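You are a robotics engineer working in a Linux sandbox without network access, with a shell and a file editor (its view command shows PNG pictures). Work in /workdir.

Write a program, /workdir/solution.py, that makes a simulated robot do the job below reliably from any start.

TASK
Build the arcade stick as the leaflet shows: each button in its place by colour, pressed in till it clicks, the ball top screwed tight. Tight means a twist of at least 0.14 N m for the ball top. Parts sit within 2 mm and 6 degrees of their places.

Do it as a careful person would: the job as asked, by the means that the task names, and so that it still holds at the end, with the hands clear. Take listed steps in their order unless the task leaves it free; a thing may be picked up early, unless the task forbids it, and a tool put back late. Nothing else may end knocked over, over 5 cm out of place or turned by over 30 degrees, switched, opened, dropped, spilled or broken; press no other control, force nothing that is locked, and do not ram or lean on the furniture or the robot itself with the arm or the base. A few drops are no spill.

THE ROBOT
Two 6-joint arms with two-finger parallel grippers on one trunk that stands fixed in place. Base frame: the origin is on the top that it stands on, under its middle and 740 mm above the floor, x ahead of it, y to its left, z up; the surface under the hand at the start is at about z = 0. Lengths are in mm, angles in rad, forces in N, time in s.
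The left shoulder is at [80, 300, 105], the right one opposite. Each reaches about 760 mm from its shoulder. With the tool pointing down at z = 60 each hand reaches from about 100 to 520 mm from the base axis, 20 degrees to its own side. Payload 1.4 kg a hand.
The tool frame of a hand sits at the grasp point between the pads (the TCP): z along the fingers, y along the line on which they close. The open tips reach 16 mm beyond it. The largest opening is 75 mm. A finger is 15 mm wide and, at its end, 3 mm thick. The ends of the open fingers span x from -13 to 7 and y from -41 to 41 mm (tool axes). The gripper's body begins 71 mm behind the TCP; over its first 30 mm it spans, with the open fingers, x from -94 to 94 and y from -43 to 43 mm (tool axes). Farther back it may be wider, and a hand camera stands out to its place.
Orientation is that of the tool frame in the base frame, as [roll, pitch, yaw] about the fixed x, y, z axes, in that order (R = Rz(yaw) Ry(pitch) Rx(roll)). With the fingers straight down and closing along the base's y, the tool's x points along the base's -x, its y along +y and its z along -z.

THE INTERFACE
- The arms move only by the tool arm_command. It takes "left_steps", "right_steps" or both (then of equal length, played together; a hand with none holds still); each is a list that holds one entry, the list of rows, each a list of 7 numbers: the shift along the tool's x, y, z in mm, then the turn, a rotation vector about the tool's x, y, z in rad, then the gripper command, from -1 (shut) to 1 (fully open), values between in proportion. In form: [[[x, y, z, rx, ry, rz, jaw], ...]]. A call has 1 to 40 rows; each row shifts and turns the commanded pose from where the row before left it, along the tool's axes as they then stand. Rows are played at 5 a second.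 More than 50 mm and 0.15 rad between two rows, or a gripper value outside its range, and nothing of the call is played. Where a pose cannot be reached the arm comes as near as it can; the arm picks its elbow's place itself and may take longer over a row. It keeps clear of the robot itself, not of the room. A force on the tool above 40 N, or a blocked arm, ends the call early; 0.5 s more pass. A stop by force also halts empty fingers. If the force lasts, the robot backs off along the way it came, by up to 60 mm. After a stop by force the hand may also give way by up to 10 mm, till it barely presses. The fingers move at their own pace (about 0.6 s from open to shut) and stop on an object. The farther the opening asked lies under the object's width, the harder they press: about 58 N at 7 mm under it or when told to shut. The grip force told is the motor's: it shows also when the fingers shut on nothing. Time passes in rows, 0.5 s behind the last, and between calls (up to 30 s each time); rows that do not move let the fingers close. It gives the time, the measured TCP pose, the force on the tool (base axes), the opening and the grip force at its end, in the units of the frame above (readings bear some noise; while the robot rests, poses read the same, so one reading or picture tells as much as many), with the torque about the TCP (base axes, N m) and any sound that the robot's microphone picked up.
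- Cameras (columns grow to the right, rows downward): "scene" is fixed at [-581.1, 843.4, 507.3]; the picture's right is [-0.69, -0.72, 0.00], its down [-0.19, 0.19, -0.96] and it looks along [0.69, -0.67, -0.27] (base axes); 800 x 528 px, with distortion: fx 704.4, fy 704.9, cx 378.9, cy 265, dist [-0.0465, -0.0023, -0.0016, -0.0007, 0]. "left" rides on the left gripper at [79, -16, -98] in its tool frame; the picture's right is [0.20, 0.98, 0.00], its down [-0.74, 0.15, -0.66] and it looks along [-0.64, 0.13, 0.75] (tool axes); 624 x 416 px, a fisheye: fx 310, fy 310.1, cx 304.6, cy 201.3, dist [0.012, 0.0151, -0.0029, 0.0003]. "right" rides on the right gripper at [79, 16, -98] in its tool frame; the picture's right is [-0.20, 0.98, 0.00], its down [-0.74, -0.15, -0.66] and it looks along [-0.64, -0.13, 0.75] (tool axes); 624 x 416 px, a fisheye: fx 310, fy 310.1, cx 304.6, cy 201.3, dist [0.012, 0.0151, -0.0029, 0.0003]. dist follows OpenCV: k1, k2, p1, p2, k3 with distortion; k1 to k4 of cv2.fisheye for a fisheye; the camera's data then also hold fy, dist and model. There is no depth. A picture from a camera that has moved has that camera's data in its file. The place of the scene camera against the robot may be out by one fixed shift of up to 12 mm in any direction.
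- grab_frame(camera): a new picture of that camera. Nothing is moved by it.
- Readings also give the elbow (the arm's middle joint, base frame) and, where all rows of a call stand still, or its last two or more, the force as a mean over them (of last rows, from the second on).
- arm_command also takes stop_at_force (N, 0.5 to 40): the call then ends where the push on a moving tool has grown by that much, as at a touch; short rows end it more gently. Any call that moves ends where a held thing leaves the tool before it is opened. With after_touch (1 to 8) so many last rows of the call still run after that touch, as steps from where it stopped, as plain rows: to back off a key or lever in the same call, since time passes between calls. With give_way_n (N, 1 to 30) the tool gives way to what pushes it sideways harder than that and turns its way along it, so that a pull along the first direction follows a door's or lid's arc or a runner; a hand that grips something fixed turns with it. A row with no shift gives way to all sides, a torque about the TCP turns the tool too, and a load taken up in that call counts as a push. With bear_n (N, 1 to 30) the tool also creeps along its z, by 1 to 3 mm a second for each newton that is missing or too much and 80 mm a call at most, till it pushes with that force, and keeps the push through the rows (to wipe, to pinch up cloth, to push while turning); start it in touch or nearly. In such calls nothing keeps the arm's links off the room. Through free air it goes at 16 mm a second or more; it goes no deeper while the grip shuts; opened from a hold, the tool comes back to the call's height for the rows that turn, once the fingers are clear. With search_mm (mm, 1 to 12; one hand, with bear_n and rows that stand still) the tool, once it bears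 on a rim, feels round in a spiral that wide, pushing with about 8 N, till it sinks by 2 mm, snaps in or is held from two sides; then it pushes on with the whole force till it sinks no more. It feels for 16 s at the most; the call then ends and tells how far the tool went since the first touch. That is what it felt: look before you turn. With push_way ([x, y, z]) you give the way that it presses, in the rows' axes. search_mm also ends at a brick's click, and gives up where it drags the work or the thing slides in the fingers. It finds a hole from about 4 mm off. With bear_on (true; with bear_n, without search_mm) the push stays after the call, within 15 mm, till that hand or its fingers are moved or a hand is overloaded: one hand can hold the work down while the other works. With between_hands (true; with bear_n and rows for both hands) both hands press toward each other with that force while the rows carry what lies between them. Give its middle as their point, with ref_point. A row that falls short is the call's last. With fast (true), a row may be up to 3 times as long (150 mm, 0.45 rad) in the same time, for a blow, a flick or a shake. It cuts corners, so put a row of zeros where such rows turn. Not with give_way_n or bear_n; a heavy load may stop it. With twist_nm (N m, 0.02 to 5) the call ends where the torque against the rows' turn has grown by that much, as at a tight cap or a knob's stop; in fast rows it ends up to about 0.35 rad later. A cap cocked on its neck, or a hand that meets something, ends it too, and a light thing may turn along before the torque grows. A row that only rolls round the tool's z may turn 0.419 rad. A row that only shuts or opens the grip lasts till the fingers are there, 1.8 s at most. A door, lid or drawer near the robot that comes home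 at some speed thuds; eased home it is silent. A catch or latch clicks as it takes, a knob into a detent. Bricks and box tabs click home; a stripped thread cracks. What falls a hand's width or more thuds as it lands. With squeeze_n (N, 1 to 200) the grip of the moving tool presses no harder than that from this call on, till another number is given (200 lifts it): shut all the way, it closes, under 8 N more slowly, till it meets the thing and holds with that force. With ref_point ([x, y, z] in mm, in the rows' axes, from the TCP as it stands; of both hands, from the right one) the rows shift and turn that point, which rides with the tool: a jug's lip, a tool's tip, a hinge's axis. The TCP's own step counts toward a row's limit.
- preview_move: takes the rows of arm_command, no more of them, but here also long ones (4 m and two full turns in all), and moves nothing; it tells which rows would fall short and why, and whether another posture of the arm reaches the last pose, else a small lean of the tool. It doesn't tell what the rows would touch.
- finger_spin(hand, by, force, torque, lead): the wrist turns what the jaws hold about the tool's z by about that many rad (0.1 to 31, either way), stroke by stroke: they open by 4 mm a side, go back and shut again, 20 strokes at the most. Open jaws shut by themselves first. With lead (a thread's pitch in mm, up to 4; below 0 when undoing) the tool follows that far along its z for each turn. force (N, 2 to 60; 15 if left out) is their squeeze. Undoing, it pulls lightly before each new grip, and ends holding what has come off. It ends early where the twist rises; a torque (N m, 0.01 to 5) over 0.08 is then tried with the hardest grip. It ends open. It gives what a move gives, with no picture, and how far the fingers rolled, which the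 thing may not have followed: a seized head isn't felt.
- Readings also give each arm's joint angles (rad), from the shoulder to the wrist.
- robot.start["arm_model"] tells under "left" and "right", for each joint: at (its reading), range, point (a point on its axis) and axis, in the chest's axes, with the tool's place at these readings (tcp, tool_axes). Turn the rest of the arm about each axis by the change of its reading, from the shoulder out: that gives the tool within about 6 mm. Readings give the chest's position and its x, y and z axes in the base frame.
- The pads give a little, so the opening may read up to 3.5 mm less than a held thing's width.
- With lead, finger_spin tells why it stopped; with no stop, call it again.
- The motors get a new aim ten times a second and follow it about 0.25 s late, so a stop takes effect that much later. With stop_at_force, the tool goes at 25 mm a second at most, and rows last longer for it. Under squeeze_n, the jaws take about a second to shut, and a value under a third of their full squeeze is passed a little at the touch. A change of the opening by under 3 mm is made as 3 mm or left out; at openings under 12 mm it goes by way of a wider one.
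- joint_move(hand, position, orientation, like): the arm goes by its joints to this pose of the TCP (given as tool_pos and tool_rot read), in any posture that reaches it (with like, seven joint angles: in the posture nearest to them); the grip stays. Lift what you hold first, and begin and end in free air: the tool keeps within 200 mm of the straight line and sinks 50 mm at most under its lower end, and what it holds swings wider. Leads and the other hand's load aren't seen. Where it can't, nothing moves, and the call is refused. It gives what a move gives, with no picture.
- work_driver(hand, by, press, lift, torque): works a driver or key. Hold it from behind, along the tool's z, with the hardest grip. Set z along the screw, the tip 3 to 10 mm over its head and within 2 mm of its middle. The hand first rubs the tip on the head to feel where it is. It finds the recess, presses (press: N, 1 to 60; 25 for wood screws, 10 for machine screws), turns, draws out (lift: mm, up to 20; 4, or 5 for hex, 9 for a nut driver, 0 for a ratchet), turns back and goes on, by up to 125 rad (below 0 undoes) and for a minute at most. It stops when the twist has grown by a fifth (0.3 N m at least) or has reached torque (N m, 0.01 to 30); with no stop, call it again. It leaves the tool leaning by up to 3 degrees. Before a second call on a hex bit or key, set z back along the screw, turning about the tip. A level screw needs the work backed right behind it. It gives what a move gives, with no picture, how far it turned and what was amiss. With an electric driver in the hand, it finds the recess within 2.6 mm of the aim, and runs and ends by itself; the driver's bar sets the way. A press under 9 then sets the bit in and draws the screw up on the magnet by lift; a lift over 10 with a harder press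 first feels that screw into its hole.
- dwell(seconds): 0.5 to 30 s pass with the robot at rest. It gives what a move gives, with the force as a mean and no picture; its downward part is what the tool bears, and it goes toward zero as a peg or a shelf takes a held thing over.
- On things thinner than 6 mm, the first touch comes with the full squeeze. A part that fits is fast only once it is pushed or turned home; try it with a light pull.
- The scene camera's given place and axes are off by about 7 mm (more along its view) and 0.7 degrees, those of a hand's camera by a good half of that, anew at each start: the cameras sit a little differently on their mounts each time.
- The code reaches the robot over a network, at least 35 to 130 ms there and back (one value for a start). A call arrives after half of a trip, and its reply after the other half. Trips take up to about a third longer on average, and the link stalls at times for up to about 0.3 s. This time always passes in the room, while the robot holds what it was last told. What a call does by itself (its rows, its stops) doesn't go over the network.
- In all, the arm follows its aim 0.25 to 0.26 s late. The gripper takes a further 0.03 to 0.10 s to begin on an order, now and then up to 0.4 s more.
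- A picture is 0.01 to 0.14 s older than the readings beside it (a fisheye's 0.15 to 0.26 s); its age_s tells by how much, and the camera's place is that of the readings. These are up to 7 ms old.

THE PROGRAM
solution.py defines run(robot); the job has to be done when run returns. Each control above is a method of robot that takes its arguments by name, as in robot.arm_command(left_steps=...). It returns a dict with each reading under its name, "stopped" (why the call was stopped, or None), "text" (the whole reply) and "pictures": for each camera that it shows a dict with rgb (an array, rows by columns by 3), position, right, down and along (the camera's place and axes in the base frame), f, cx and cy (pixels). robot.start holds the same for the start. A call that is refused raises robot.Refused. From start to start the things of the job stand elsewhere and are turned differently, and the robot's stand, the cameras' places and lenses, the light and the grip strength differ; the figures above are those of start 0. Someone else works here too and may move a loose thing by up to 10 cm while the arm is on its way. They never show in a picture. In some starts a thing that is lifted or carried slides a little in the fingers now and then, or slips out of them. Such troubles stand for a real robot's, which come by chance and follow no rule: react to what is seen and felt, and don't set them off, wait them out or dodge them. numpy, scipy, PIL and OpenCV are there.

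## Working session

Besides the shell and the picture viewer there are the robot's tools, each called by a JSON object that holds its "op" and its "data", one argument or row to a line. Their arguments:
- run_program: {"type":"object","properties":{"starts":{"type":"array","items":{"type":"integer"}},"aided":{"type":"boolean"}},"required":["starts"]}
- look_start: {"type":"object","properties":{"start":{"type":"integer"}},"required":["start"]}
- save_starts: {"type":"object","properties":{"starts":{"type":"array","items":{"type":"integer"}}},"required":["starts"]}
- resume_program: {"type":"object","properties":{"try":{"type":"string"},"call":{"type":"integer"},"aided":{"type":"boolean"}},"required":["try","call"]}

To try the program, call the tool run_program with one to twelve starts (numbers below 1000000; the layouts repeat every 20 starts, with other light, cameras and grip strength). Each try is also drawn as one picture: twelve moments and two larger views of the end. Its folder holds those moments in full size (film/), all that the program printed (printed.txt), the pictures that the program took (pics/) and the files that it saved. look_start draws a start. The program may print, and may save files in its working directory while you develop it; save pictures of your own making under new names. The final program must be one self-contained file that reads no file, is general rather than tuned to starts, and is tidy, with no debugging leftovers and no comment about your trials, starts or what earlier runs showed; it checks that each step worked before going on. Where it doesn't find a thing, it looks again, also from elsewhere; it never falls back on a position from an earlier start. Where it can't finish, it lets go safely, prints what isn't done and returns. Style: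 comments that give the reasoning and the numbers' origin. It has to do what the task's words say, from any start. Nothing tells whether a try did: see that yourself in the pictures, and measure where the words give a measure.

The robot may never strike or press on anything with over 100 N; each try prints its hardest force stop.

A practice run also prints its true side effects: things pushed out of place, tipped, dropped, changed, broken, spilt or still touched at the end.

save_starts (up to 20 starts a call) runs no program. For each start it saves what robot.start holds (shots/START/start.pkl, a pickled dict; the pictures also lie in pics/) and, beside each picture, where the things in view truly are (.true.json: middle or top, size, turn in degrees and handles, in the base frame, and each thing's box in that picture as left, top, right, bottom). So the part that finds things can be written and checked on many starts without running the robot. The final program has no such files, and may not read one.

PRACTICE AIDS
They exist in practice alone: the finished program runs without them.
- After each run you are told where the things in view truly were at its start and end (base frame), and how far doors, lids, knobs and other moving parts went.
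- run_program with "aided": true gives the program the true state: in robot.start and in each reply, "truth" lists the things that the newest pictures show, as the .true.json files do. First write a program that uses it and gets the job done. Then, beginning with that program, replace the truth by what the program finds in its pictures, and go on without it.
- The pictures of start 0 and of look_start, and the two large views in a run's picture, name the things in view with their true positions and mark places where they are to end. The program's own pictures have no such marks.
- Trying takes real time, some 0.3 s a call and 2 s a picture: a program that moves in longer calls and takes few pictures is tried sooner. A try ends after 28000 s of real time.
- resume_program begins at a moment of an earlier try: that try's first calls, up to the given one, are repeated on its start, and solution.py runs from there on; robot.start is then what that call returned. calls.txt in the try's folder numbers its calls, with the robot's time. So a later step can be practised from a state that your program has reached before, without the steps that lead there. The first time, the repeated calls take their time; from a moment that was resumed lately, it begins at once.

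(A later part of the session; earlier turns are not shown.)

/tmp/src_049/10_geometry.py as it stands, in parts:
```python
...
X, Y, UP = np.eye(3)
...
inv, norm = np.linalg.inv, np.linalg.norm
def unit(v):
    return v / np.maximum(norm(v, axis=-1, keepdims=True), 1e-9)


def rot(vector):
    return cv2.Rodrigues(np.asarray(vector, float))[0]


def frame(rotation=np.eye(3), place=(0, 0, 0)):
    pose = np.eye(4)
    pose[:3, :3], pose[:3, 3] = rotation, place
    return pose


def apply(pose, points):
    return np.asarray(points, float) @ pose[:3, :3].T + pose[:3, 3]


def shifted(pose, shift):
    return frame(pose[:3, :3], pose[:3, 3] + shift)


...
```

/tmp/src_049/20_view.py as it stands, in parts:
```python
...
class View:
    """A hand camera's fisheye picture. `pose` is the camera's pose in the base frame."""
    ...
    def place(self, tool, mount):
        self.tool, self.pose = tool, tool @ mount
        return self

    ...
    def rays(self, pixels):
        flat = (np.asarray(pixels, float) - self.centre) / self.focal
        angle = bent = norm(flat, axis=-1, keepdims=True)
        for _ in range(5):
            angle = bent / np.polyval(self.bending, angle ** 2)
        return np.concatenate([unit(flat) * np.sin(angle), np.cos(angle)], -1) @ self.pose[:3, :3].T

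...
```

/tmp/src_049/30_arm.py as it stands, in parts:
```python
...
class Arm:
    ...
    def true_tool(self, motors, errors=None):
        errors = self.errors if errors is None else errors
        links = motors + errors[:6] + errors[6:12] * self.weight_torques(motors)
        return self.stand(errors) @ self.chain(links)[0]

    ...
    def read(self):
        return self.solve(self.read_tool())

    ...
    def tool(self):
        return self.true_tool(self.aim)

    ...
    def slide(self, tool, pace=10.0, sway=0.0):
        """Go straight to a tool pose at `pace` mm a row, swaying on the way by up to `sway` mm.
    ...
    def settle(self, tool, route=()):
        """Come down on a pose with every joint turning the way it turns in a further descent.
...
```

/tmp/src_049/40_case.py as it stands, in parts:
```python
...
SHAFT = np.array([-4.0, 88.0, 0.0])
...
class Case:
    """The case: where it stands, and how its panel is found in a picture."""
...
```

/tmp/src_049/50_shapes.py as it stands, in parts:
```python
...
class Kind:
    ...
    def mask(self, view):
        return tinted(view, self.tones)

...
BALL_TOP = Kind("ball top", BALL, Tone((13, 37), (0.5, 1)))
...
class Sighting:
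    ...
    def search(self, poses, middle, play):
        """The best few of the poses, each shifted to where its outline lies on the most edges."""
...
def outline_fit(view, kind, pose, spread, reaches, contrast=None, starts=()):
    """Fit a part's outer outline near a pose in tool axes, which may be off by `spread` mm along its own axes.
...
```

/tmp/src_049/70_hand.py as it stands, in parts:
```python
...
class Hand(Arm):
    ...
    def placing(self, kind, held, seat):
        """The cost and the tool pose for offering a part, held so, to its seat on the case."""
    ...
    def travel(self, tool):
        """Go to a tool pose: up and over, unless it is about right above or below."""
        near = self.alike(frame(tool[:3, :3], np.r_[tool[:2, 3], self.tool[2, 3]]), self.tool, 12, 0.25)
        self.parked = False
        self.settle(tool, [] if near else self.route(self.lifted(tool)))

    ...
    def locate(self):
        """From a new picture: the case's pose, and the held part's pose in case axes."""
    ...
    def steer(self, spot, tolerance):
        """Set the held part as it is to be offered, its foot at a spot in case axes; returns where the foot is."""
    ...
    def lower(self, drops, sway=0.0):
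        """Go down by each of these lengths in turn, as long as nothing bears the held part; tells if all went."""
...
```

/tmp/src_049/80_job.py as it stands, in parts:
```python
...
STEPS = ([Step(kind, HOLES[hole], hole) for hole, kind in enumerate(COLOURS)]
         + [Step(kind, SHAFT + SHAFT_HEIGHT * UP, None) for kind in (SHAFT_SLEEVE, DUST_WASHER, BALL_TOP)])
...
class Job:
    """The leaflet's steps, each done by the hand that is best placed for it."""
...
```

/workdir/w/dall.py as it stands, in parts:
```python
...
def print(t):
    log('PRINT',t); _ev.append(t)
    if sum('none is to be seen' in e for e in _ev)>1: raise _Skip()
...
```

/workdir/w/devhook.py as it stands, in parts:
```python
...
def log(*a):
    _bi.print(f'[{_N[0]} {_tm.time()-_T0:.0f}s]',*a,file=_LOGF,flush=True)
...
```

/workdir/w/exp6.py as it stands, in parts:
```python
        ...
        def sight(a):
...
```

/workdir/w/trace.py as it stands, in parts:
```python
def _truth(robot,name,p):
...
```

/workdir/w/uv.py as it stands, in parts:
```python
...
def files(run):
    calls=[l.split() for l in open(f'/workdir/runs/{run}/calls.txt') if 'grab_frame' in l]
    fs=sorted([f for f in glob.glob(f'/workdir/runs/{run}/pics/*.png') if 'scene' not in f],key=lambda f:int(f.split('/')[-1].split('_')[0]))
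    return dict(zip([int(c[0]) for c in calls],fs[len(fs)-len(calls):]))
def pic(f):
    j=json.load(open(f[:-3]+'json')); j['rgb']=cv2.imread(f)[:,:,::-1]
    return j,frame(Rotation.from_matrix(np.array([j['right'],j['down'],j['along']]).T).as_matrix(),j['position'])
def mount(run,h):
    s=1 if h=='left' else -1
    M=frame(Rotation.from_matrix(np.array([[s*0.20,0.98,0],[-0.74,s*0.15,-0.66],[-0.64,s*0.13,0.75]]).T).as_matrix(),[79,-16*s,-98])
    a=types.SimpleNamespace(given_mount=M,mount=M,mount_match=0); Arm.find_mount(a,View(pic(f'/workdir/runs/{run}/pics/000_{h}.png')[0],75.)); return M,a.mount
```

```bash
cd /workdir; sed -n 200,280p src/50_shapes.py; cd w; cat > ballfoot.py <<'E'
import sys,os
from uv import *
runs=[os.path.basename(r) for p in sys.argv[1:] for r in sorted(glob.glob('/workdir/runs/'+p))]
def measure(run,f,mounts):
    h='left' if 'left' in f else 'right'
    if h not in mounts: mounts[h]=mount(run,h)
    M0,M=mounts[h]
    j,P=pic(f); v=View(j,33.).place(P@inv(M0),M)
    # ball
    m=BALL_TOP.mask(v); m[:,:230]=0; m[:,390:]=0; m[:120]=0; m[240:]=0
    c=np.argwhere(m).mean(0)[::-1]
    p=v.pose[:3,3]+135*v.rays(c)
    pose=inv(v.tool)@frame(place=p)
    fit=outline_fit(v,BALL_TOP,pose,[6,6,6],(8,6,5,4,3,2,2),differing)
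    free=(inv(v.tool)@v.pose@fit.pose)
    case=Case(); cf=case.search(v)
    if cf is None:
        best=None
        for dx in (-3,0,3):
          for dy in (-3,0,3):
           for yaw in (-.06,0,.06):
            g=frame(place=(v.tool@free)[:3,3]+[dx,dy,-50])@frame(rot(yaw*UP))@frame(place=-SHAFT)
            x=case.fit(v,g,[6,6,6,.06,.06,.06],(14,12,10,8,6,4,3,2,2))
            if best is None or x.found>best.found: best=x
        cf=best
    return h,free[:3,3],(inv(cf.case)@v.tool@free)[:3,3]-SHAFT,cf.found,round(cf.share,2)
for run in runs:
    d=files(run); cs=sorted(d); mounts={}
    if 'built' not in open(f'/workdir/runs/{run}/printed.txt').read(): continue
    k=len(cs)-1
    while cs[k]-cs[k-1]>=6: k-=1
    todo=[cs[k-2],cs[k-1]]+([385,387] if run=='049_start356077' else [])
    for a,b in zip(todo[::2],todo[1::2]):
        try:
            A=measure(run,d[a],mounts); B=measure(run,d[b],mounts)
            print(run,a,b,A[0],'held',B[1],'above',A[2],'low',B[2],'drop',round(A[2][2]-B[2][2],1),A[3],B[3],flush=True)
        except Exception as e: print(run,a,b,e)
E
python3 ballfoot.py '049_*' '047_*' > /tmp/b1.txt 2>&1 & python3 ballfoot.py '032_*' '030_*' > /tmp/b2.txt 2>&1; wait; cat /tmp/b1.txt /tmp/b2.txt
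```

```text
        gain = slopes / (slopes + 8) - 0.3
        windows = np.lib.stride_tricks.sliding_window_view(gain, (2 * play + 1,) * 2, (1, 2))
        ranked = []
        for pose in poses:
            points, tangents, _, _ = self.edges(pose)
            pixels = view.lens(apply(pose, points))
            along = view.lens(apply(pose, points + 0.1 * tangents)) - pixels
            bins = np.round(np.arctan2(along[:, 1], along[:, 0]) * 12 / np.pi + 6).astype(int) % 12
            columns, rows = np.clip(np.round((pixels - middle) / cell).astype(int) + 32, 0, 64).T
            scores = windows[bins, rows, columns].sum(0)
            shift = (np.array(cv2.minMaxLoc(scores)[3]) - play) * cell
            ray = view.rays(middle + shift) @ view.pose[:3, :3]
            ranked.append((scores.max(), frame(rot(np.cross(unit(pose[:3, 3]), ray))) @ pose))
        best = []
        for _, pose in sorted(ranked, key=lambda entry: -entry[0]):
            if len(best) < 4 and all(angle_between(pose[:3, 2], other[:3, 2]) > 0.3 for other in best):
                best.append(pose)
        return best

    def refine(self, pose, swing):
        fit = Fit(self.view, self.edges, pose, [4, 4, 4, swing, swing, 0.01], (5, 4, 3, 2, 2, 2))
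        tilt = angle_between((self.view.pose @ fit.pose)[:3, 2], UP)
        fit.score = fit.found * (1 - 0.4 / max(fit.share, 0.01)) - 10 * np.sin(2 * tilt) ** 2  # few parts lean
        return fit


class Hanging:
    """The pose and the match, as a Sighting's, of a button that hangs askew in the hole at a given place.

    Its axis may be `known` from an earlier look; another one then has to explain clearly more of the edges.
    """
    RISE = 9.5  # whichever end is down, the rim bears its middle this high and up to 4.5 mm toward its lean
    # At less of a lean it drops in, and from nearly level it tips one way or the other.
    AXES = np.vstack([np.cos(tilt) * UP + np.sin(tilt) * circle(int(5 + 18 * np.sin(tilt)))
                      for tilt in (0.25, 0.5, 0.75, 1.0, 2.2, 2.45)] + [-UP])

    def __init__(self, view, shape, colour, hidden, hole, known):
        def edges(placed, outer=False):
            points, tangents, facing = shape.contour(inv(placed)[:3, 3], outer)
            seen = apply(placed, points)
            use = (apply(view.pose, seen)[:, 2] > hole[2] + 1) & ~covered(hidden, view.lens(seen))
            return points[use], tangents[use], facing[use], differing

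        def fitted(axis, weight):
            guess = frame(tilt_to(axis), hole + self.RISE * UP + 9 * axis[2] * axis * [1, 1, 0])
            fit = Fit(view, edges, inv(view.pose) @ guess, [2, 2, 2, 0.1, 0.1, 0.01], (5, 4, 3, 2, 2))
            return weight * fit.found * fit.share, fit.pose

        _, best = max([fitted(axis, 1.4) for axis in known] + [fitted(axis, 1) for axis in self.AXES],
                      key=lambda entry: entry[0])
        outline = Fit(view, lambda placed: edges(placed, outer=True), best, [0.3] * 3 + [0.01] * 3, (2,))
        self.pose = view.pose @ best
        above = np.maximum(apply(self.pose, shape.rings(16)), [-np.inf, -np.inf, hole[2]])
        self.match = outline.share + filling(view, above, colour, hidden)


def cap_seen(view, kind, pose):
    """Whether a button's cap shows its colour and its edges where they would be at this pose."""
    top, hidden = -kind.shape.foot, finger_mask(view)

    def edges(placed):
        points, tangents, facing = kind.shape.contour(inv(placed)[:3, 3])
        use = (points[:, 2] > top[2] - 7) & ~covered(hidden, view.lens(apply(placed, points)))
        return points[use], tangents[use], facing[use], differing

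    # Through an empty hole one sees the case's dark inside at the flange's level.
    rings = top + 7 * circle(24) - [[2 * UP], [8 * UP]]
    coloured = covered(kind.wide_mask(view), view.project(apply(pose, rings)))
    fit = Fit(view, edges, inv(view.pose) @ pose, [0.5] * 3 + [0.01] * 3, (3, 2, 2))
    return coloured.mean(1).min() > 0.4 and fit.share > 0.45  # a third of the edges are found on anything


def ball_axis(view, middle, guess):
    """The ball top's axis if its bore, a spot darker than all round it, is in sight; else the guess."""
    span = np.linspace(-1.3, 1.3, 66)  # rad from the line of sight; the bore is 9 of these cells wide
    grid = np.stack(np.meshgrid(span, span), -1)
    off = norm(grid, axis=-1, keepdims=True)
    ways = np.concatenate([unit(grid) * np.sin(off), np.cos(off)], -1) @ tilt_to(view.pose[:3, 3] - middle).T
    red = cv2.GaussianBlur(sample(view.rgb[..., 0], view.project(middle + BALL.radius * ways)), (0, 0), 2) + 1
    shade = red / cv2.erode(red, cv2.circle(np.zeros((17, 17), np.uint8), (8, 8), 8, 1)) + (off[..., 0] > 1)
    return -ways.reshape(-1, 3)[shade.argmin()] if shade.min() < 0.83 else guess
049_start143954 385 387 right held [-3.69 -0.1   4.87] above [-0.12 -0.06 56.93] low [ 0.39  0.26 47.58] drop 9.4 233 230
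/workdir/w/ballfoot.py:11: RuntimeWarning: Mean of empty slice.
  c=np.argwhere(m).mean(0)[::-1]
numpy/_core/_methods.py:136: RuntimeWarning: invalid value encountered in divide
  ret = um.true_divide(
049_start219375 560 562 left held [-1.96  0.34 30.66] above [nan nan nan] low [-0.79  0.18 43.41] drop nan 285 403
049_start288416 401 403 right held [-2.26 -0.21  3.83] above [-0.21  0.69 56.73] low [ 0.13 -0.01 47.98] drop 8.7 220 211
049_start356077 565 567 right held [-3.66 -0.46  5.38] above [ 0.89  1.83 55.04] low [ 1.25  1.29 46.99] drop 8.1 211 208
049_start356077 385 387 right held [-2.61 -0.5   6.5 ] above [-0.33 -0.76 56.15] low [ 0.03 -0.39 49.89] drop 6.3 210 212
049_start432198 397 399 right held [-2.1  -0.41  7.04] above [ 0.97  2.13 55.54] low [ 1.23  1.25 47.03] drop 8.5 198 201
049_start508739 434 436 right held [-2.77 -0.19  5.81] above [ 3.58 -0.41 58.24] low [ 1.65 -0.11 47.79] drop 10.4 172 209
049_start52012 382 384 left held [-3.83  0.2   3.48] above [-0.58  0.46 57.4 ] low [ 0.46 -0.31 47.69] drop 9.7 435 432
049_start617260 451 453 right held [ 1.54  1.23 -1.38] above [-0.88 -1.15 56.68] low [-5.11 -4.68 51.96] drop 4.7 268 260
049_start688541 407 409 right held [-3.85  0.02  7.55] above [ 1.05  0.52 57.97] low [ 0.38 -0.3  48.19] drop 9.8 246 269
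049_start771302 418 420 right held [-2.33 -0.26  6.34] above [ 0.41  0.3  56.22] low [ 0.05 -0.12 47.97] drop 8.2 254 226
049_start87633 395 397 right held [-1.09 -0.13  5.95] above [ 2.08  0.55 56.45] low [ 0.43  0.29 47.66] drop 8.8 179 218
049_start930483 402 404 right held [-2.19 -0.26  5.81] above [ 1.45 -0.31 57.72] low [ 1.09  0.59 46.69] drop 11.0 257 290
047_start158862 408 410 right held [-2.57 -0.22  5.21] above [ 0.7   0.16 56.29] low [ 0.97 -0.35 48.11] drop 8.2 259 240
047_start224183 417 419 right held [ 0.22 -0.13  5.6 ] above [ 3.74  0.62 56.68] low [ 1.46  0.55 46.64] drop 10.0 229 279
047_start309704 602 604 left held [-2.5  -0.08  1.78] above [-0.05 -0.04 57.11] low [-0.03 -0.17 48.36] drop 8.8 432 430
047_start35720 408 410 right held [-3.01 -0.02  4.99] above [ 4.5   0.35 54.81] low [-0.15 -0.09 48.13] drop 6.7 155 239
047_start377025 394 396 left held [-1.64 -0.17  1.92] above [-1.24  0.48 57.07] low [-0.36  0.04 48.82] drop 8.3 425 420
047_start461546 439 441 left held [ 1.97 -0.14  5.76] above [ 0.26  0.23 58.27] low [-0.34  0.03 48.6 ] drop 9.7 421 439
047_start540867 407 409 right held [-3.21 -0.11  5.89] above [ 0.48 -0.19 56.5 ] low [ 0.38  0.08 47.69] drop 8.8 260 271
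047_start662388 411 413 left held [-0.36 -0.2   3.89] above [ 2.52  0.45 57.82] low [-1.22  0.21 49.27] drop 8.5 299 440
047_start739909 395 397 right held [ 3.95  1.01 -0.63] above [-0.2   0.48 57.03] low [-4.62 -5.96 51.71] drop 5.3 221 218
047_start804230 400 402 right held [-2.53 -0.19  5.17] above [ 1.04 -0.27 56.29] low [ 0.47 -0.15 47.87] drop 8.4 207 245
047_start91341 381 383 right held [ 2.53  0.84 -0.07] above [ 0.51  0.29 55.84] low [-4.77 -4.62 51.43] drop 4.4 241 274
047_start958751 389 391 right held [-1.17 -0.3   7.54] above [ 0.2   0.19 58.2 ] low [ 0.96  0.79 47.17] drop 11.0 202 214
032_start133781 397 399 right held [-3.47 -0.06  4.35] above [ 0.58  0.16 57.32] low [ 0.22 -0.33 47.97] drop 9.3 224 273
032_start208462 485 487 right held [-1.43 -0.12  6.46] above [ 1.41 -0.69 55.6 ] low [-0.11 -0.07 48.03] drop 7.6 266 244
032_start297123 401 403 right held [-2.22  0.05  6.57] above [-0.53  0.17 56.43] low [ 0.35  0.23 49.66] drop 6.8 254 251
032_start344952 396 398 left held [ 0.31 -0.18  5.95] above [ 0.22  0.3  56.77] low [-0.51  0.05 48.79] drop 8.0 432 428
032_start419673 411 413 right held [-3.29 -0.39  8.85] above [ 0.68 -0.64 54.88] low [ 1.01  0.85 49.37] drop 5.5 210 217
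032_start526834 736 738 right held [-2.88 -0.1   3.61] above [ 7.17  0.41 50.81] low [ 0.25  0.14 47.7 ] drop 3.1 126 232
032_start61240 432 434 right held [ 2.48  1.09 -0.61] above [ 3.01  0.2  57.45] low [-4.46 -4.6  51.91] drop 5.5 204 245
/workdir/w/ballfoot.py:11: RuntimeWarning: Mean of empty slice.
  c=np.argwhere(m).mean(0)[::-1]
numpy/_core/_methods.py:136: RuntimeWarning: invalid value encountered in divide
  ret = um.true_divide(
032_start637415 548 550 left held [ 0.93  0.65 31.23] above [nan nan nan] low [-0.6   0.09 43.16] drop nan 259 402
032_start754297 399 401 right held [-2.53 -0.49  7.32] above [ 0.62  1.66 57.16] low [ 1.11  0.95 47.08] drop 10.1 212 214
032_start818738 666 668 right held [-3.57 -0.45  7.31] above [ 1.04  0.89 54.61] low [ 1.55  1.59 46.79] drop 7.8 190 205
032_start876559 409 411 right held [-2.32 -0.08  4.14] above [ 2.44 -0.5  55.75] low [ 1.13 -0.24 48.11] drop 7.6 209 231
032_start943027 418 420 right held [-2.75  0.    5.67] above [ 1.04 -0.2  56.94] low [ 0.12 -0.   47.95] drop 9.0 251 265
030_start120906 394 396 left held [-2.44  0.04  3.93] above [-0.73  0.32 56.84] low [-0.1  -0.08 48.5 ] drop 8.3 414 428
030_start255507 392 394 right held [0.91 0.84 3.85] above [ 1.3   1.09 55.91] low [-4.86 -3.99 50.82] drop 5.1 229 253
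030_start391108 382 384 left held [-1.11  0.02  4.34] above [ 2.01 -0.57 54.55] low [-0.91  0.24 49.19] drop 5.4 413 403
030_start470009 394 396 right held [-3.65 -0.1   4.61] above [ 0.32  0.6  56.12] low [ 0.22  0.2  47.91] drop 8.2 221 206
030_start48204 391 393 left held [-0.89 -0.04  4.87] above [-0.19 -0.17 57.85] low [-0.1  -0.12 48.54] drop 9.3 434 429
030_start583310 433 435 right held [-3.27 -0.23  5.23] above [ 0.8  -0.15 56.69] low [ 0.29 -0.02 47.84] drop 8.9 261 268
030_start699911 423 425 right held [-2.67 -0.42  7.47] above [ 0.35  0.03 55.97] low [ 1.16  1.08 47.06] drop 8.9 213 225
030_start73105 391 393 left held [ 1.99 -0.23  4.48] above [-0.7  -0.11 55.99] low [-0.26  0.01 48.65] drop 7.3 432 429
030_start845610 410 412 right held [-1.4  -0.23  5.84] above [ 0.93 -0.63 57.44] low [ 0.37 -0.02 47.84] drop 9.6 222 249
030_start901116 391 393 right held [-2.2  -0.3   4.91] above [ 0.07 -0.93 56.47] low [ 0.25  0.16 47.83] drop 8.6 223 217
030_start987608 431 433 left held [-1.32  0.4   6.66] above [ 3.22 -3.06 49.43] low [ 0.4  -0.77 47.79] drop 1.6 225 378
```

```bash
cd /workdir; cat build.py; ls w/*.py | tr '\n' ' '; ls src; for f in trace wdg; do echo "--- $f"; cat $(find . -maxdepth 2 -name "$f.py" | head -1); done
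```

```text
import glob,sys
src='\n\n'.join(open(f).read() for f in sorted(glob.glob('/workdir/src/[0-9]*.py')))
open('/workdir/w/lib.py','w').write(src)
if len(sys.argv)>1:
    extra='' if sys.argv[1]=='final' else '\n\n'+open('/workdir/w/devhook.py').read()+''.join('\n\n'+open(f'/workdir/w/{a}.py').read() for a in sys.argv[1:])
    open('/workdir/solution.py','w').write(src+extra)
w/a1.py w/a2.py w/a3.py w/a4.py w/a5.py w/a6.py w/a_.py w/b1.py w/b2.py w/b3.py w/b4.py w/b5.py w/b6.py w/b7.py w/b8.py w/b9.py w/ballfoot.py w/bexp.py w/blobshow.py w/blobstat.py w/c1.py w/c2.py w/c3.py w/c4.py w/cam.py w/d1.py w/d2.py w/d3.py w/d4.py w/d5.py w/dall.py w/devhook.py w/dip.py w/drop.py w/ds.py w/dv.py w/e1.py w/e2.py w/e3.py w/e4.py w/e5.py w/e6.py w/e_.py w/ed.py w/exp.py w/exp2.py w/exp3.py w/exp4.py w/exp5.py w/exp6.py w/expbase.py w/exph.py w/f1.py w/f2.py w/f3.py w/f4.py w/foot1.py w/g1.py w/h1.py w/h10.py w/h2.py w/h3.py w/h4.py w/h5.py w/h6.py w/h7.py w/h8.py w/h9.py w/hang.py w/hang2.py w/hang3.py w/hang4.py w/hang5.py w/hb.py w/hg.py w/ip.py w/jumps.py w/kin.py w/lib.py w/maps.py w/mock.py w/mont.py w/pan.py w/pc.py w/piv.py w/pix.py w/pv.py w/rad.py w/res.py w/res1.py w/shaft.py w/st.py w/strip.py w/t.py w/t1.py w/t14.py w/t2.py w/t3.py w/t4.py w/t5.py w/t6.py w/t7.py w/t_.py w/trace.py w/up.py w/uv.py w/uz.py w/wdg.py w/wedge.py w/wexp.py w/wv.py w/wv2.py 10_geometry.py
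20_view.py
30_arm.py
40_case.py
50_shapes.py
60_bench.py
70_hand.py
80_job.py
--- trace
def _truth(robot,name,p):
    T=robot.truth or []
    for t in T:
        if 'case' in t['name']: robot.tcase=frame(rot(np.radians(t['yaw']+90)*UP),[t['centre'][0],t['centre'][1],56])
    c=robot.__dict__.get('tcase')
    L=[t for t in T if name in t['name']]
    if c is None or not L: return None,None
    t=min(L,key=lambda t:norm(apply(inv(c),t['centre'])-p))
    return apply(inv(c),t['centre']),t
def _wrap(cls,name,after=None,before=None):
    f=getattr(cls,name)
    def g(self,*a,**k):
        if before: before(self,*a,**k)
        try: r=f(self,*a,**k)
        except Trouble as e:
            if not hasattr(e,'told'): e.told=1; log('TROUBLE in',name,e)
            raise
        if after: after(self,r,*a,**k)
        return r
    setattr(cls,name,g)
_J=[]; _REC=[]
def _r(v,n=1): return np.round(v,n).tolist()
def _hp(h,T):
    q=h.motors_for(T); return f"{h.name[0].upper()} {_r(T[:3,3],0)} pitch {np.arcsin(-T[2,0]):.2f} roll {np.arcsin(T[2,1]):.2f} j6 {q[5]:.1f} slack {h.slack(q):.2f}"
def _ax(T): a=unit(np.r_[-T[:2,0],0]); return np.array([a,np.cross(UP,a),UP])
_wrap(Job,'__init__',lambda s,r,*a:_J.append(s))
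def _prep(s,r):
    log('case',_r(s.case.pose[:3,3]),'leaflet',_r(apply(inv(s.case.pose),s.bench.leaflet[:3,3])),_r(np.degrees(s.bench.leaflet[1,0])),'true',_truth(s.robot,'leaflet',UP)[0],'clutter',len(s.bench.clutter),'spots',len(s.bench.spots))
    for h in s.hands: log(h.name,_r(h.errors[:12]*1000,0),_r(h.errors[12:15]),_r(h.errors[15:17]*1000,0))
    log('parts',len(s.bench.parts),[(p.kind.name[:6],*_r(p.place[:2],0)) for p in s.bench.parts])
_wrap(Job,'prepare',_prep)
def _do(s,step): s.robot.tag=(step.kind.name,step.hole); log('=====',step.kind.name,step.hole,'t',s.hand.reply.get('time'))
_wrap(Job,'do',before=_do)
_Sinit=Sighting.__init__
def _S2(s,*a,**k): _Sinit(s,*a,**k); Sighting.last=s
Sighting.__init__=_S2
def _meas(s,r,part,*a,**k):
    v=part.view; C=s.case.pose; p=apply(inv(C),part.place); rb=_J[0].robot; keep=rb.truth
    rec=[x for x in _VIEWS if x['n']==v.n][0]; rb.truth=rec['truth']; t,T=_truth(rb,part.kind.name,p); rb.truth=keep; g=Sighting.last
    _REC.append(dict(what='measure',n=v.n,kind=part.kind.name,pose=part.pose,raw=g.pose,floor=part.floor,case=C,tool=v.tool,true=t,tilt=T and T['tilt'],sure=r))
    if r or 'notice' not in [f.name for f in _tb.extract_stack()]: log(f' meas {part.kind.name[:5]} v{v.n} d{norm(part.place-v.pose[:3,3]):.0f}',r,f'{g.match:.2f}',_r(part.place,0),f'tilt {np.degrees(angle_between(g.pose[:3,2],UP)):.0f}/{T and T["tilt"]}','err',t is not None and _r(_ax(v.tool)@(p-t)))
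_wrap(Bench,'measure',_meas)
_wrap(Hand,'travel',before=lambda s,T:log(' travel',_hp(s,T)))
_wrap(Hand,'pick_up',lambda s,r,k,p:log(' grip',s.opening,'moved',_r(step_between(gripped(p),s.held)[:3]),round(outline_fit.last.share,2),_r(s.held[:3,3]),_r(s.held[:3,2],2),'F',_r(s.reading('wrist_force'))))
_wrap(Job,'fetch',lambda s,r,*a:r or log(' NOT DIRECT'))
_wrap(Job,'in_place',lambda s,r,step:log(' in_place',r,_truth(s.robot,step.kind.name,step.seat)[0]))
_wrap(Job,'press',lambda s,r,*a:log(' pressed'))
for _n in ('set_down','insert','screw','recover'): _wrap(Job,_n,before=lambda s,*a,_n=_n:log(' ',_n))
_wrap(Job,'search',before=lambda s,*a:log(' SEARCH'))
_of=outline_fit
def outline_fit(*a,**k):
    f=_of(*a,**k); outline_fit.last=f; return f
def _loc(s,r):
    C,P=r; t,T=_truth(s.robot,s.kind.name,P[:3,3]); f=outline_fit.last; B=_ax(inv(C)@s.tool)
    seat=min([x.seat for x in STEPS],key=lambda x:norm((x-P[:3,3])[:2]))
    _REC.append(dict(what='locate',n=_VIEWS[-1]['n'],kind=s.kind.name,taken=s.taken,held=s.held,case=C,part=P,true=t,tilt=T and T['tilt'],filled=set(s.bench.case.filled)))
    log(f'  loc {f.share:.2f} foot',_r(B@(apply(P,s.kind.shape.foot)-seat)),'slid',_r(step_between(s.taken,s.held)[:3]),f'tilt {np.degrees(angle_between(P[:3,2],UP)):.0f}/{T and T["tilt"]}','err',t is not None and _r(B@(P[:3,3]-t)),'Fz',s.reading('wrist_force')[2])
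_wrap(Hand,'locate',_loc)
_TW=[]
_wrap(Hand,'slide',lambda s,r,*a:'work_over' in [f.name for f in _tb.extract_stack()] and log('  wo',round(s.push,1),*(lambda t,T:(t,T and T['tilt']))(*_truth(s.robot,'washer',SHAFT))))
def _snd(s,r,*a,**k):
    st=[f.name for f in _tb.extract_stack()]
    if 'twist_nm' in k or 'tighten' in st and 'wind_back' not in st:
        T=_truth(s.robot,'ball',SHAFT)[1]; _TW.append(f'{s.reading("moment")[2]*100:.0f}'+'!'*bool(r)+(f'@{T.get("yaw",0):.0f}' if T and (r or 'tighten' in st) else ''))
_wrap(Arm,'send',_snd)
def _tw(): t=' '.join(_TW); _TW.clear(); return t
_wrap(Job,'ball_height',lambda s,r,*a:log('  ball',r and round(r,1),round(outline_fit.last.share,2),_truth(s.robot,'ball',SHAFT)[0],'Mz',_tw()))
_wrap(Job,'screw',lambda s,r,*a:log('  tight',_tw()))
_run=run
def run(robot):
    robot=Spy(robot)
    try: _run(robot)
    except Exception: log(_tb.format_exc()); print(_tb.format_exc()[-400:])
    log('END',_J[0].hand.reply.get('time'))
    dev_save(robot,case=_J[0].case.pose,rec=_REC,errors={h.name:h.errors for h in _J[0].hands})
--- wdg
# dev: let go of each button cocked in its hole once
import random as _rnd
del STEPS[4:]
_W=set(); _ins=Job.insert
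def _ins2(s,step):
    if step.hole in _W: return _ins(s,step)
    _W.add(step.hole); h=s.hand; r=_rnd.Random(str(h.reply['time'])+str(h.aim))
    cost,tool=h.placing(h.kind,h.held,step.seat)
    if cost==np.inf: return _ins(s,step)
    h.travel(shifted(tool,11*UP)); h.steer(step.seat+6*UP,.7); case,part=h.locate()
    want=frame(rot(r.uniform(.25,.45)*level(r.uniform(0,7))),step.seat)@frame(place=r.uniform(7,9.5)*UP)
    ax=np.cross(part[:3,2],want[:3,2]); move=frame(rot(ax),want[:3,3])@frame(place=-part[:3,3])
    T=case@move@inv(case)@h.tool
    h.slide(shifted(T,15*UP),8); h.slide(T,2.5); h.release(10); h.slide(withdrawn(h.tool,25)); log(' COCKED')
Job.insert=_ins2
def _sp(s,r,step):
    t,T=_truth(s.robot,step.kind.name,step.seat); log(' SEEN',r,t is not None and (_r(t-step.seat,0),T['tilt']))
_wrap(Job,'seen_in_place',_sp)
```

```bash
cd /workdir; cat > w/bex2.py <<'E'
# dev: lower the ball with deliberate offsets and compare two tests of its entry with the truth
del STEPS[:-1]
def _ins2(s,step):
    h=s.hand; s.case.filled=set(range(10))
    cost,tool=h.placing(h.kind,h.held,step.seat); h.travel(shifted(tool,11*UP)); seat=step.seat-0.8*UP
    along=unit((inv(s.case.pose)@h.tool)[:3,0]*[1,1,0])
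    for a,b in ((0,0),(1.5,0),(2.5,0),(3.5,0),(-1.5,0),(-2.5,0),(0,2),(0,0)):
        foot=h.steer(seat+5*UP+a*along+b*np.cross(UP,along),0.5); top=h.tool
        h.lower([foot[2]-seat[2]+4.5]); case,ball=h.locate()
        m=ball[:3,3]-SHAFT; sight=ball[:3,3]-apply(inv(case),(h.true_tool(h.read())@h.mount)[:3,3])
        cr=m[2]-sight[2]*(m[:2]@sight[:2])/(sight[:2]@sight[:2]); t,T=_truth(s.robot,'ball',SHAFT)
        log('BX',h.name[0],a,b,f'abs {m[2]:.1f} cross {cr:.1f} slope {-sight[2]/norm(sight[:2]):.2f} true',t is not None and _r(t-SHAFT),T and T['tilt'],'F',round(h.push,1))
        h.slide(top); h.settle(top)
    raise ValueError('end of test')
Job.insert=_ins2
E
python3 build.py trace bex2
```

```text
(no output)
```

{"op": "run_program", "data": {
  "starts": [356077,297123,419673,52012,662388,391108,400,406],
  "aided": true
}}

```text
start 356077: the program ran to its end; ended at 265 s after 165 calls; force stops 0; side effects: none; picture: runs/050_start356077/film.png
truly, at the start (base frame, mm): shaft sleeve middle [399.0, 339.0, 17.0], turned 31.0 degrees; dust washer middle [245.0, 256.0, 12.0], turned -90.0 degrees; teal button middle [430.0, 226.0, 20.0], turned -90.0 degrees; yellow button middle [366.0, -265.0, 20.0], turned 79.0 degrees; red button middle [303.0, 328.0, 20.0], turned 157.0 degrees; purple button middle [305.0, -154.0, 20.0], turned -90.0 degrees; red button middle [453.0, -163.0, 20.0], turned 171.0 degrees; purple button middle [477.0, 322.0, 20.0], turned 20.0 degrees; yellow button middle [274.0, -247.0, 20.0], turned 135.0 degrees; teal button middle [365.0, 226.0, 20.0], turned -90.0 degrees; small white button middle [370.0, 291.0, 20.0], turned -90.0 degrees; small white button middle [470.0, -244.0, 20.0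], turned -162.0 degrees; ball top middle [370.0, -154.0, 21.0], turned -90.0 degrees; microfibre cloth middle [335.0, 512.0, 15.0], its own corners [[419.0, 480.0, 9.0], [357.0, 535.0, 1.0], [215.0, 560.0, 1.0], [357.0, 409.0, 1.0]], 26% lying open; arcade stick case middle [350.0, 36.0, 48.0], turned -90.0 degrees; arcade kit mat middle [350.0, 36.0, 7.0], turned -90.0 degrees
truly, at the end (base frame, mm): shaft sleeve middle [399.0, 339.0, 17.0], turned 31.0 degrees; dust washer middle [245.0, 256.0, 12.0], turned -90.0 degrees; teal button middle [430.0, 226.0, 20.0], turned -90.0 degrees; yellow button middle [366.0, -265.0, 20.0], turned 79.0 degrees; red button middle [303.0, 328.0, 20.0], turned 157.0 degrees; purple button middle [305.0, -154.0, 20.0], turned -90.0 degrees; red button middle [453.0, -163.0, 20.0], turned 171.0 degrees; purple button middle [477.0, 322.0, 20.0], turned 20.0 degrees; yellow button middle [274.0, -247.0, 20.0], turned 135.0 degrees; teal button middle [365.0, 226.0, 20.0], turned -90.0 degrees; small white button middle [370.0, 291.0, 20.0], turned -90.0 degrees; small white button middle [470.0, -244.0, 20.0], turned -162.0 degrees; ball top middle [161.0, 12.0, 17.0], turned -104.0 degrees; microfibre cloth middle [335.0, 512.0, 15.0], its own corners [[419.0, 480.0, 9.0], [357.0, 535.0, 1.0], [215.0, 560.0, 1.0], [357.0, 409.0, 1.0]], 26% lying open; arcade stick case middle [350.0, 36.0, 48.0], turned -90.0 degrees; arcade kit mat middle [350.0, 36.0, 7.0], turned -90.0 degrees
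Stopped: end of test. Not done: ball top.

start 297123: the program ran to its end; ended at 259 s after 165 calls; force stops 0; side effects: none; picture: runs/050_start297123/film.png
truly, at the start (base frame, mm): shaft sleeve middle [268.0, 123.0, 17.0], turned -63.0 degrees; dust washer middle [195.0, 156.0, 12.0], turned -90.0 degrees; teal button middle [415.0, 122.0, 20.0], turned 44.0 degrees; yellow button middle [320.0, -319.0, 20.0], turned -90.0 degrees; red button middle [257.0, 273.0, 16.0], turned -3.0 degrees; purple button middle [152.0, -222.0, 18.0], turned -131.0 degrees; red button middle [385.0, -254.0, 20.0], turned -90.0 degrees; purple button middle [427.0, 189.0, 20.0], turned -28.0 degrees; yellow button middle [226.0, -331.0, 20.0], turned -57.0 degrees; teal button middle [315.0, 126.0, 20.0], turned -90.0 degrees; small white button middle [329.0, 210.0, 20.0], turned -23.0 degrees; small white button middle [396.0, -327.0, 20.0], turned 16.0 degrees; ball top middle [320.0, -254.0, 21.0], turned -90.0 degrees; microfibre cloth middle [285.0, 412.0, 15.0], its own corners [[369.0, 380.0, 9.0], [307.0, 435.0, 1.0], [165.0, 460.0, 1.0], [307.0, 309.0, 1.0]], 26% lying open; arcade stick case middle [300.0, -64.0, 48.0], turned -90.0 degrees; arcade stick leaflet middle [562.0, -69.0, 133.0], turned -90.0 degrees
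truly, at the end (base frame, mm): shaft sleeve middle [268.0, 123.0, 17.0], turned -63.0 degrees; dust washer middle [195.0, 156.0, 12.0], turned -90.0 degrees; teal button middle [415.0, 122.0, 20.0], turned 44.0 degrees; yellow button middle [320.0, -319.0, 20.0], turned -90.0 degrees; red button middle [257.0, 273.0, 16.0], turned -3.0 degrees; purple button middle [151.0, -222.0, 18.0], turned -131.0 degrees; red button middle [385.0, -254.0, 20.0], turned -90.0 degrees; purple button middle [427.0, 189.0, 20.0], turned -28.0 degrees; yellow button middle [226.0, -331.0, 20.0], turned -57.0 degrees; teal button middle [315.0, 126.0, 20.0], turned -90.0 degrees; small white button middle [329.0, 210.0, 20.0], turned -23.0 degrees; small white button middle [396.0, -327.0, 20.0], turned 16.0 degrees; ball top middle [262.0, 193.0, 21.0], turned -119.0 degrees; microfibre cloth middle [285.0, 412.0, 15.0], its own corners [[369.0, 380.0, 9.0], [307.0, 435.0, 1.0], [165.0, 460.0, 1.0], [307.0, 309.0, 1.0]], 26% lying open; arcade stick case middle [300.0, -64.0, 48.0], turned -90.0 degrees; arcade kit mat middle [300.0, -64.0, 7.0], turned -90.0 degrees
Stopped: end of test. Not done: ball top.

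start 419673: the program ran to its end; ended at 242 s after 155 calls; force stops 0; side effects: none; picture: runs/050_start419673/film.png
truly, at the start (base frame, mm): shaft sleeve middle [324.0, 203.0, 17.0], turned 26.0 degrees; dust washer middle [245.0, 256.0, 12.0], turned -90.0 degrees; teal button middle [430.0, 226.0, 20.0], turned -90.0 degrees; yellow button middle [370.0, -219.0, 20.0], turned -90.0 degrees; red button middle [261.0, 331.0, 20.0], turned 11.0 degrees; purple button middle [305.0, -154.0, 20.0], turned -90.0 degrees; red button middle [435.0, -154.0, 20.0], turned -90.0 degrees; purple button middle [468.0, 304.0, 20.0], turned -100.0 degrees; yellow button middle [249.0, -248.0, 20.0], turned -90.0 degrees; teal button middle [365.0, 226.0, 20.0], turned -90.0 degrees; small white button middle [370.0, 320.0, 20.0], turned -17.0 degrees; small white button middle [421.0, -248.0, 20.0], turned 87.0 degrees; ball top middle [370.0, -154.0, 21.0], turned -90.0 degrees; microfibre cloth middle [335.0, 512.0, 15.0], its own corners [[419.0, 480.0, 9.0], [357.0, 535.0, 1.0], [215.0, 560.0, 1.0], [357.0, 409.0, 1.0]], 26% lying open; arcade stick case middle [350.0, 36.0, 48.0], turned -90.0 degrees; arcade kit mat middle [350.0, 36.0, 7.0], turned -90.0 degrees
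truly, at the end (base frame, mm): shaft sleeve middle [324.0, 203.0, 17.0], turned 26.0 degrees; dust washer middle [245.0, 256.0, 12.0], turned -90.0 degrees; teal button middle [430.0, 226.0, 20.0], turned -90.0 degrees; yellow button middle [370.0, -219.0, 20.0], turned -90.0 degrees; red button middle [261.0, 331.0, 20.0], turned 11.0 degrees; purple button middle [305.0, -154.0, 20.0], turned -90.0 degrees; red button middle [435.0, -154.0, 20.0], turned -90.0 degrees; purple button middle [468.0, 304.0, 20.0], turned -100.0 degrees; yellow button middle [249.0, -248.0, 20.0], turned -90.0 degrees; teal button middle [365.0, 226.0, 20.0], turned -90.0 degrees; small white button middle [370.0, 320.0, 20.0], turned -17.0 degrees; small white button middle [421.0, -248.0, 20.0], turned 87.0 degrees; ball top middle [158.0, 11.0, 17.0], turned -104.0 degrees; microfibre cloth middle [335.0, 512.0, 15.0], its own corners [[419.0, 480.0, 9.0], [357.0, 535.0, 1.0], [215.0, 560.0, 1.0], [357.0, 409.0, 1.0]], 26% lying open; arcade stick case middle [350.0, 36.0, 48.0], turned -90.0 degrees; arcade kit mat middle [350.0, 36.0, 7.0], turned -90.0 degrees
Stopped: end of test. Not done: ball top.

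start 52012: the program ran to its end; ended at 245 s after 144 calls; force stops 0; side effects: none; picture: runs/050_start52012/film.png
truly, at the start (base frame, mm): shaft sleeve middle [478.0, 337.0, 17.0], turned 137.0 degrees; dust washer middle [245.0, 306.0, 12.0], turned -90.0 degrees; teal button middle [477.0, 284.0, 20.0], turned 167.0 degrees; yellow button middle [375.0, -219.0, 20.0], turned -16.0 degrees; red button middle [308.0, 303.0, 20.0], turned -45.0 degrees; purple button middle [320.0, -146.0, 20.0], turned -104.0 degrees; red button middle [435.0, -104.0, 20.0], turned -90.0 degrees; purple button middle [426.0, 396.0, 20.0], turned -42.0 degrees; yellow button middle [271.0, -200.0, 20.0], turned 143.0 degrees; teal button middle [365.0, 276.0, 20.0], turned -90.0 degrees; small white button middle [370.0, 359.0, 20.0], turned 108.0 degrees; small white button middle [516.0, -148.0, 16.0], turned -101.0 degrees; ball top middle [370.0, -104.0, 21.0], turned -90.0 degrees; arcade stick case middle [350.0, 86.0, 48.0], turned -90.0 degrees; arcade kit mat middle [350.0, 86.0, 7.0], turned -90.0 degrees; arcade stick leaflet middle [615.0, 119.0, 133.0], turned -89.0 degrees
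truly, at the end (base frame, mm): shaft sleeve middle [478.0, 337.0, 17.0], turned 137.0 degrees; dust washer middle [245.0, 306.0, 12.0], turned -90.0 degrees; teal button middle [477.0, 284.0, 20.0], turned 167.0 degrees; yellow button middle [375.0, -219.0, 20.0], turned -16.0 degrees; red button middle [308.0, 303.0, 20.0], turned -45.0 degrees; purple button middle [320.0, -146.0, 20.0], turned -104.0 degrees; red button middle [435.0, -104.0, 20.0], turned -90.0 degrees; purple button middle [426.0, 396.0, 20.0], turned -42.0 degrees; yellow button middle [271.0, -200.0, 20.0], turned 143.0 degrees; teal button middle [365.0, 276.0, 20.0], turned -90.0 degrees; small white button middle [370.0, 359.0, 20.0], turned 108.0 degrees; small white button middle [516.0, -148.0, 16.0], turned -101.0 degrees; ball top middle [172.0, 10.0, 17.0], turned -91.0 degrees; microfibre cloth middle [335.0, 562.0, 15.0], its own corners [[419.0, 530.0, 9.0], [357.0, 585.0, 1.0], [215.0, 610.0, 1.0], [357.0, 459.0, 1.0]], 26% lying open; arcade stick case middle [350.0, 87.0, 48.0], turned -90.0 degrees; arcade kit mat middle [350.0, 86.0, 7.0], turned -90.0 degrees
Stopped: end of test. Not done: ball top.

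start 662388: the program ran to its end; ended at 386 s after 238 calls; force stops 0; side effects: none; picture: runs/050_start662388/film.png
truly, at the start (base frame, mm): shaft sleeve middle [194.0, 220.0, 6.0], turned -93.0 degrees; dust washer middle [245.0, 306.0, 12.0], turned -90.0 degrees; teal button middle [430.0, 276.0, 20.0], turned -90.0 degrees; yellow button middle [370.0, -169.0, 20.0], turned -90.0 degrees; red button middle [264.0, 359.0, 20.0], turned 115.0 degrees; purple button middle [204.0, -59.0, 19.0], turned -87.0 degrees; red button middle [435.0, -104.0, 20.0], turned -90.0 degrees; purple button middle [427.0, 384.0, 20.0], turned 84.0 degrees; yellow button middle [282.0, -214.0, 20.0], turned -45.0 degrees; teal button middle [365.0, 276.0, 20.0], turned -90.0 degrees; small white button middle [370.0, 341.0, 20.0], turned -90.0 degrees; small white button middle [435.0, -169.0, 20.0], turned -90.0 degrees; ball top middle [332.0, -110.0, 21.0], turned 149.0 degrees; arcade stick case middle [350.0, 86.0, 48.0], turned -90.0 degrees; arcade kit mat middle [350.0, 86.0, 7.0], turned -90.0 degrees; arcade stick leaflet middle [612.0, 108.0, 133.0], turned -89.0 degrees
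truly, at the end (base frame, mm): shaft sleeve middle [194.0, 220.0, 6.0], turned -93.0 degrees; dust washer middle [245.0, 306.0, 12.0], turned -90.0 degrees; teal button middle [430.0, 276.0, 20.0], turned -90.0 degrees; yellow button middle [370.0, -169.0, 20.0], turned -90.0 degrees; red button middle [264.0, 359.0, 20.0], turned 115.0 degrees; purple button middle [204.0, -59.0, 19.0], turned -87.0 degrees; red button middle [435.0, -104.0, 20.0], turned -90.0 degrees; purple button middle [427.0, 384.0, 20.0], turned 84.0 degrees; yellow button middle [282.0, -214.0, 20.0], turned -45.0 degrees; teal button middle [365.0, 278.0, 20.0], turned -89.0 degrees; small white button middle [370.0, 341.0, 20.0], turned -90.0 degrees; small white button middle [435.0, -169.0, 20.0], turned -90.0 degrees; ball top middle [170.0, 15.0, 17.0], turned 62.0 degrees; microfibre cloth middle [335.0, 562.0, 15.0], its own corners [[419.0, 530.0, 9.0], [357.0, 585.0, 1.0], [215.0, 610.0, 1.0], [357.0, 459.0, 1.0]], 26% lying open; arcade stick case middle [331.0, 114.0, 48.0], turned -87.0 degrees; arcade kit mat middle [350.0, 86.0, 7.0], turned -90.0 degrees
ball top: the case has been moved; trying again
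Stopped: end of test. Not done: ball top.

start 391108: the program ran to its end; ended at 241 s after 148 calls; force stops 0; side effects: none; picture: runs/050_start391108/film.png
truly, at the start (base frame, mm): shaft sleeve middle [194.0, 220.0, 6.0], turned -93.0 degrees; dust washer middle [245.0, 306.0, 12.0], turned -90.0 degrees; teal button middle [430.0, 276.0, 20.0], turned -90.0 degrees; yellow button middle [370.0, -169.0, 20.0], turned -90.0 degrees; red button middle [264.0, 359.0, 20.0], turned 115.0 degrees; purple button middle [204.0, -59.0, 19.0], turned -87.0 degrees; red button middle [435.0, -104.0, 20.0], turned -90.0 degrees; purple button middle [427.0, 384.0, 20.0], turned 84.0 degrees; yellow button middle [282.0, -214.0, 20.0], turned -45.0 degrees; teal button middle [365.0, 276.0, 20.0], turned -90.0 degrees; small white button middle [370.0, 341.0, 20.0], turned -90.0 degrees; small white button middle [435.0, -169.0, 20.0], turned -90.0 degrees; ball top middle [332.0, -110.0, 21.0], turned 149.0 degrees; arcade stick case middle [350.0, 86.0, 48.0], turned -90.0 degrees; arcade kit mat middle [350.0, 86.0, 7.0], turned -90.0 degrees; arcade stick leaflet middle [612.0, 108.0, 133.0], turned -89.0 degrees
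truly, at the end (base frame, mm): shaft sleeve middle [194.0, 220.0, 6.0], turned -93.0 degrees; dust washer middle [245.0, 306.0, 12.0], turned -90.0 degrees; teal button middle [430.0, 276.0, 20.0], turned -90.0 degrees; yellow button middle [370.0, -169.0, 20.0], turned -90.0 degrees; red button middle [264.0, 359.0, 20.0], turned 115.0 degrees; purple button middle [204.0, -59.0, 19.0], turned -87.0 degrees; red button middle [435.0, -104.0, 20.0], turned -90.0 degrees; purple button middle [427.0, 384.0, 20.0], turned 84.0 degrees; yellow button middle [282.0, -214.0, 20.0], turned -45.0 degrees; teal button middle [365.0, 276.0, 20.0], turned -90.0 degrees; small white button middle [370.0, 341.0, 20.0], turned -90.0 degrees; small white button middle [435.0, -169.0, 20.0], turned -90.0 degrees; ball top middle [169.0, 16.0, 17.0], turned 150.0 degrees; microfibre cloth middle [335.0, 562.0, 15.0], its own corners [[419.0, 530.0, 9.0], [357.0, 585.0, 1.0], [215.0, 610.0, 1.0], [357.0, 459.0, 1.0]], 26% lying open; arcade stick case middle [350.0, 86.0, 48.0], turned -90.0 degrees; arcade kit mat middle [350.0, 86.0, 7.0], turned -90.0 degrees
Stopped: end of test. Not done: ball top.

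start 400: the program ran to its end; ended at 257 s after 173 calls; force stops 0; side effects: none; picture: runs/050_start400/film.png
truly, at the start (base frame, mm): shaft sleeve middle [196.0, 156.0, 6.0], turned 91.0 degrees; dust washer middle [245.0, 206.0, 12.0], turned -90.0 degrees; teal button middle [497.0, 108.0, 19.0], turned -38.0 degrees; yellow button middle [379.0, -302.0, 20.0], turned 8.0 degrees; red button middle [320.0, 256.0, 20.0], turned 73.0 degrees; purple button middle [305.0, -204.0, 20.0], turned -90.0 degrees; red button middle [451.0, -229.0, 20.0], turned -147.0 degrees; purple button middle [488.0, 242.0, 20.0], turned 60.0 degrees; yellow button middle [240.0, -348.0, 18.0], turned -6.0 degrees; teal button middle [403.0, 187.0, 20.0], turned 64.0 degrees; small white button middle [388.0, 244.0, 20.0], turned -18.0 degrees; small white button middle [547.0, -372.0, 16.0], turned -42.0 degrees; ball top middle [370.0, -204.0, 21.0], turned -90.0 degrees; microfibre cloth middle [335.0, 462.0, 15.0], its own corners [[419.0, 430.0, 9.0], [357.0, 485.0, 1.0], [215.0, 510.0, 1.0], [357.0, 359.0, 1.0]], 26% lying open; arcade stick case middle [350.0, -14.0, 48.0], turned -90.0 degrees; arcade kit mat middle [350.0, -14.0, 7.0], turned -90.0 degrees
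truly, at the end (base frame, mm): shaft sleeve middle [196.0, 156.0, 6.0], turned 91.0 degrees; dust washer middle [245.0, 206.0, 12.0], turned -90.0 degrees; teal button middle [497.0, 108.0, 19.0], turned -38.0 degrees; yellow button middle [379.0, -302.0, 20.0], turned 8.0 degrees; red button middle [320.0, 256.0, 20.0], turned 73.0 degrees; purple button middle [305.0, -204.0, 20.0], turned -90.0 degrees; red button middle [451.0, -229.0, 20.0], turned -147.0 degrees; purple button middle [488.0, 242.0, 20.0], turned 60.0 degrees; yellow button middle [240.0, -348.0, 18.0], turned -6.0 degrees; teal button middle [403.0, 187.0, 20.0], turned 64.0 degrees; small white button middle [388.0, 244.0, 20.0], turned -18.0 degrees; small white button middle [547.0, -372.0, 16.0], turned -42.0 degrees; ball top middle [153.0, 11.0, 17.0], turned -104.0 degrees; microfibre cloth middle [335.0, 462.0, 15.0], its own corners [[419.0, 430.0, 9.0], [357.0, 485.0, 1.0], [215.0, 510.0, 1.0], [357.0, 359.0, 1.0]], 26% lying open; arcade stick case middle [350.0, -14.0, 48.0], turned -90.0 degrees; arcade kit mat middle [350.0, -14.0, 7.0], turned -90.0 degrees
Stopped: end of test. Not done: ball top.

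start 406: the program ran to its end; ended at 281 s after 180 calls; force stops 0; side effects: none; picture: runs/050_start406/film.png
truly, at the start (base frame, mm): shaft sleeve middle [201.0, 356.0, 13.0], turned 73.0 degrees; dust washer middle [245.0, 306.0, 12.0], turned -90.0 degrees; teal button middle [496.0, 186.0, 19.0], turned -150.0 degrees; yellow button middle [392.0, -219.0, 20.0], turned 171.0 degrees; red button middle [305.0, 341.0, 20.0], turned -90.0 degrees; purple button middle [305.0, -104.0, 20.0], turned -90.0 degrees; red button middle [435.0, -104.0, 20.0], turned -90.0 degrees; purple button middle [435.0, 341.0, 20.0], turned -90.0 degrees; yellow button middle [283.0, -216.0, 20.0], turned 78.0 degrees; teal button middle [365.0, 276.0, 20.0], turned -90.0 degrees; small white button middle [370.0, 341.0, 20.0], turned -90.0 degrees; small white button middle [557.0, -193.0, 16.0], turned 12.0 degrees; ball top middle [370.0, -104.0, 21.0], turned -90.0 degrees; arcade stick case middle [350.0, 86.0, 48.0], turned -90.0 degrees; arcade kit mat middle [350.0, 86.0, 7.0], turned -90.0 degrees; microfibre cloth middle [335.0, 562.0, 15.0], its own corners [[419.0, 530.0, 9.0], [357.0, 585.0, 1.0], [215.0, 610.0, 1.0], [357.0, 459.0, 1.0]], 26% lying open
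truly, at the end (base frame, mm): shaft sleeve middle [201.0, 356.0, 13.0], turned 73.0 degrees; dust washer middle [245.0, 306.0, 12.0], turned -90.0 degrees; teal button middle [496.0, 186.0, 19.0], turned -150.0 degrees; yellow button middle [392.0, -219.0, 20.0], turned 170.0 degrees; red button middle [305.0, 341.0, 20.0], turned -90.0 degrees; purple button middle [305.0, -104.0, 20.0], turned -90.0 degrees; red button middle [435.0, -104.0, 20.0], turned -90.0 degrees; purple button middle [435.0, 341.0, 20.0], turned -90.0 degrees; yellow button middle [283.0, -216.0, 20.0], turned 78.0 degrees; teal button middle [365.0, 276.0, 20.0], turned -90.0 degrees; small white button middle [370.0, 341.0, 20.0], turned -90.0 degrees; small white button middle [557.0, -193.0, 16.0], turned 12.0 degrees; ball top middle [149.0, 11.0, 17.0], turned -91.0 degrees; microfibre cloth middle [335.0, 562.0, 15.0], its own corners [[419.0, 530.0, 9.0], [357.0, 585.0, 1.0], [215.0, 610.0, 1.0], [357.0, 459.0, 1.0]], 26% lying open; arcade stick case middle [350.0, 88.0, 48.0], turned -90.0 degrees; arcade kit mat middle [350.0, 86.0, 7.0], turned -90.0 degrees
Stopped: end of test. Not done: ball top.
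```

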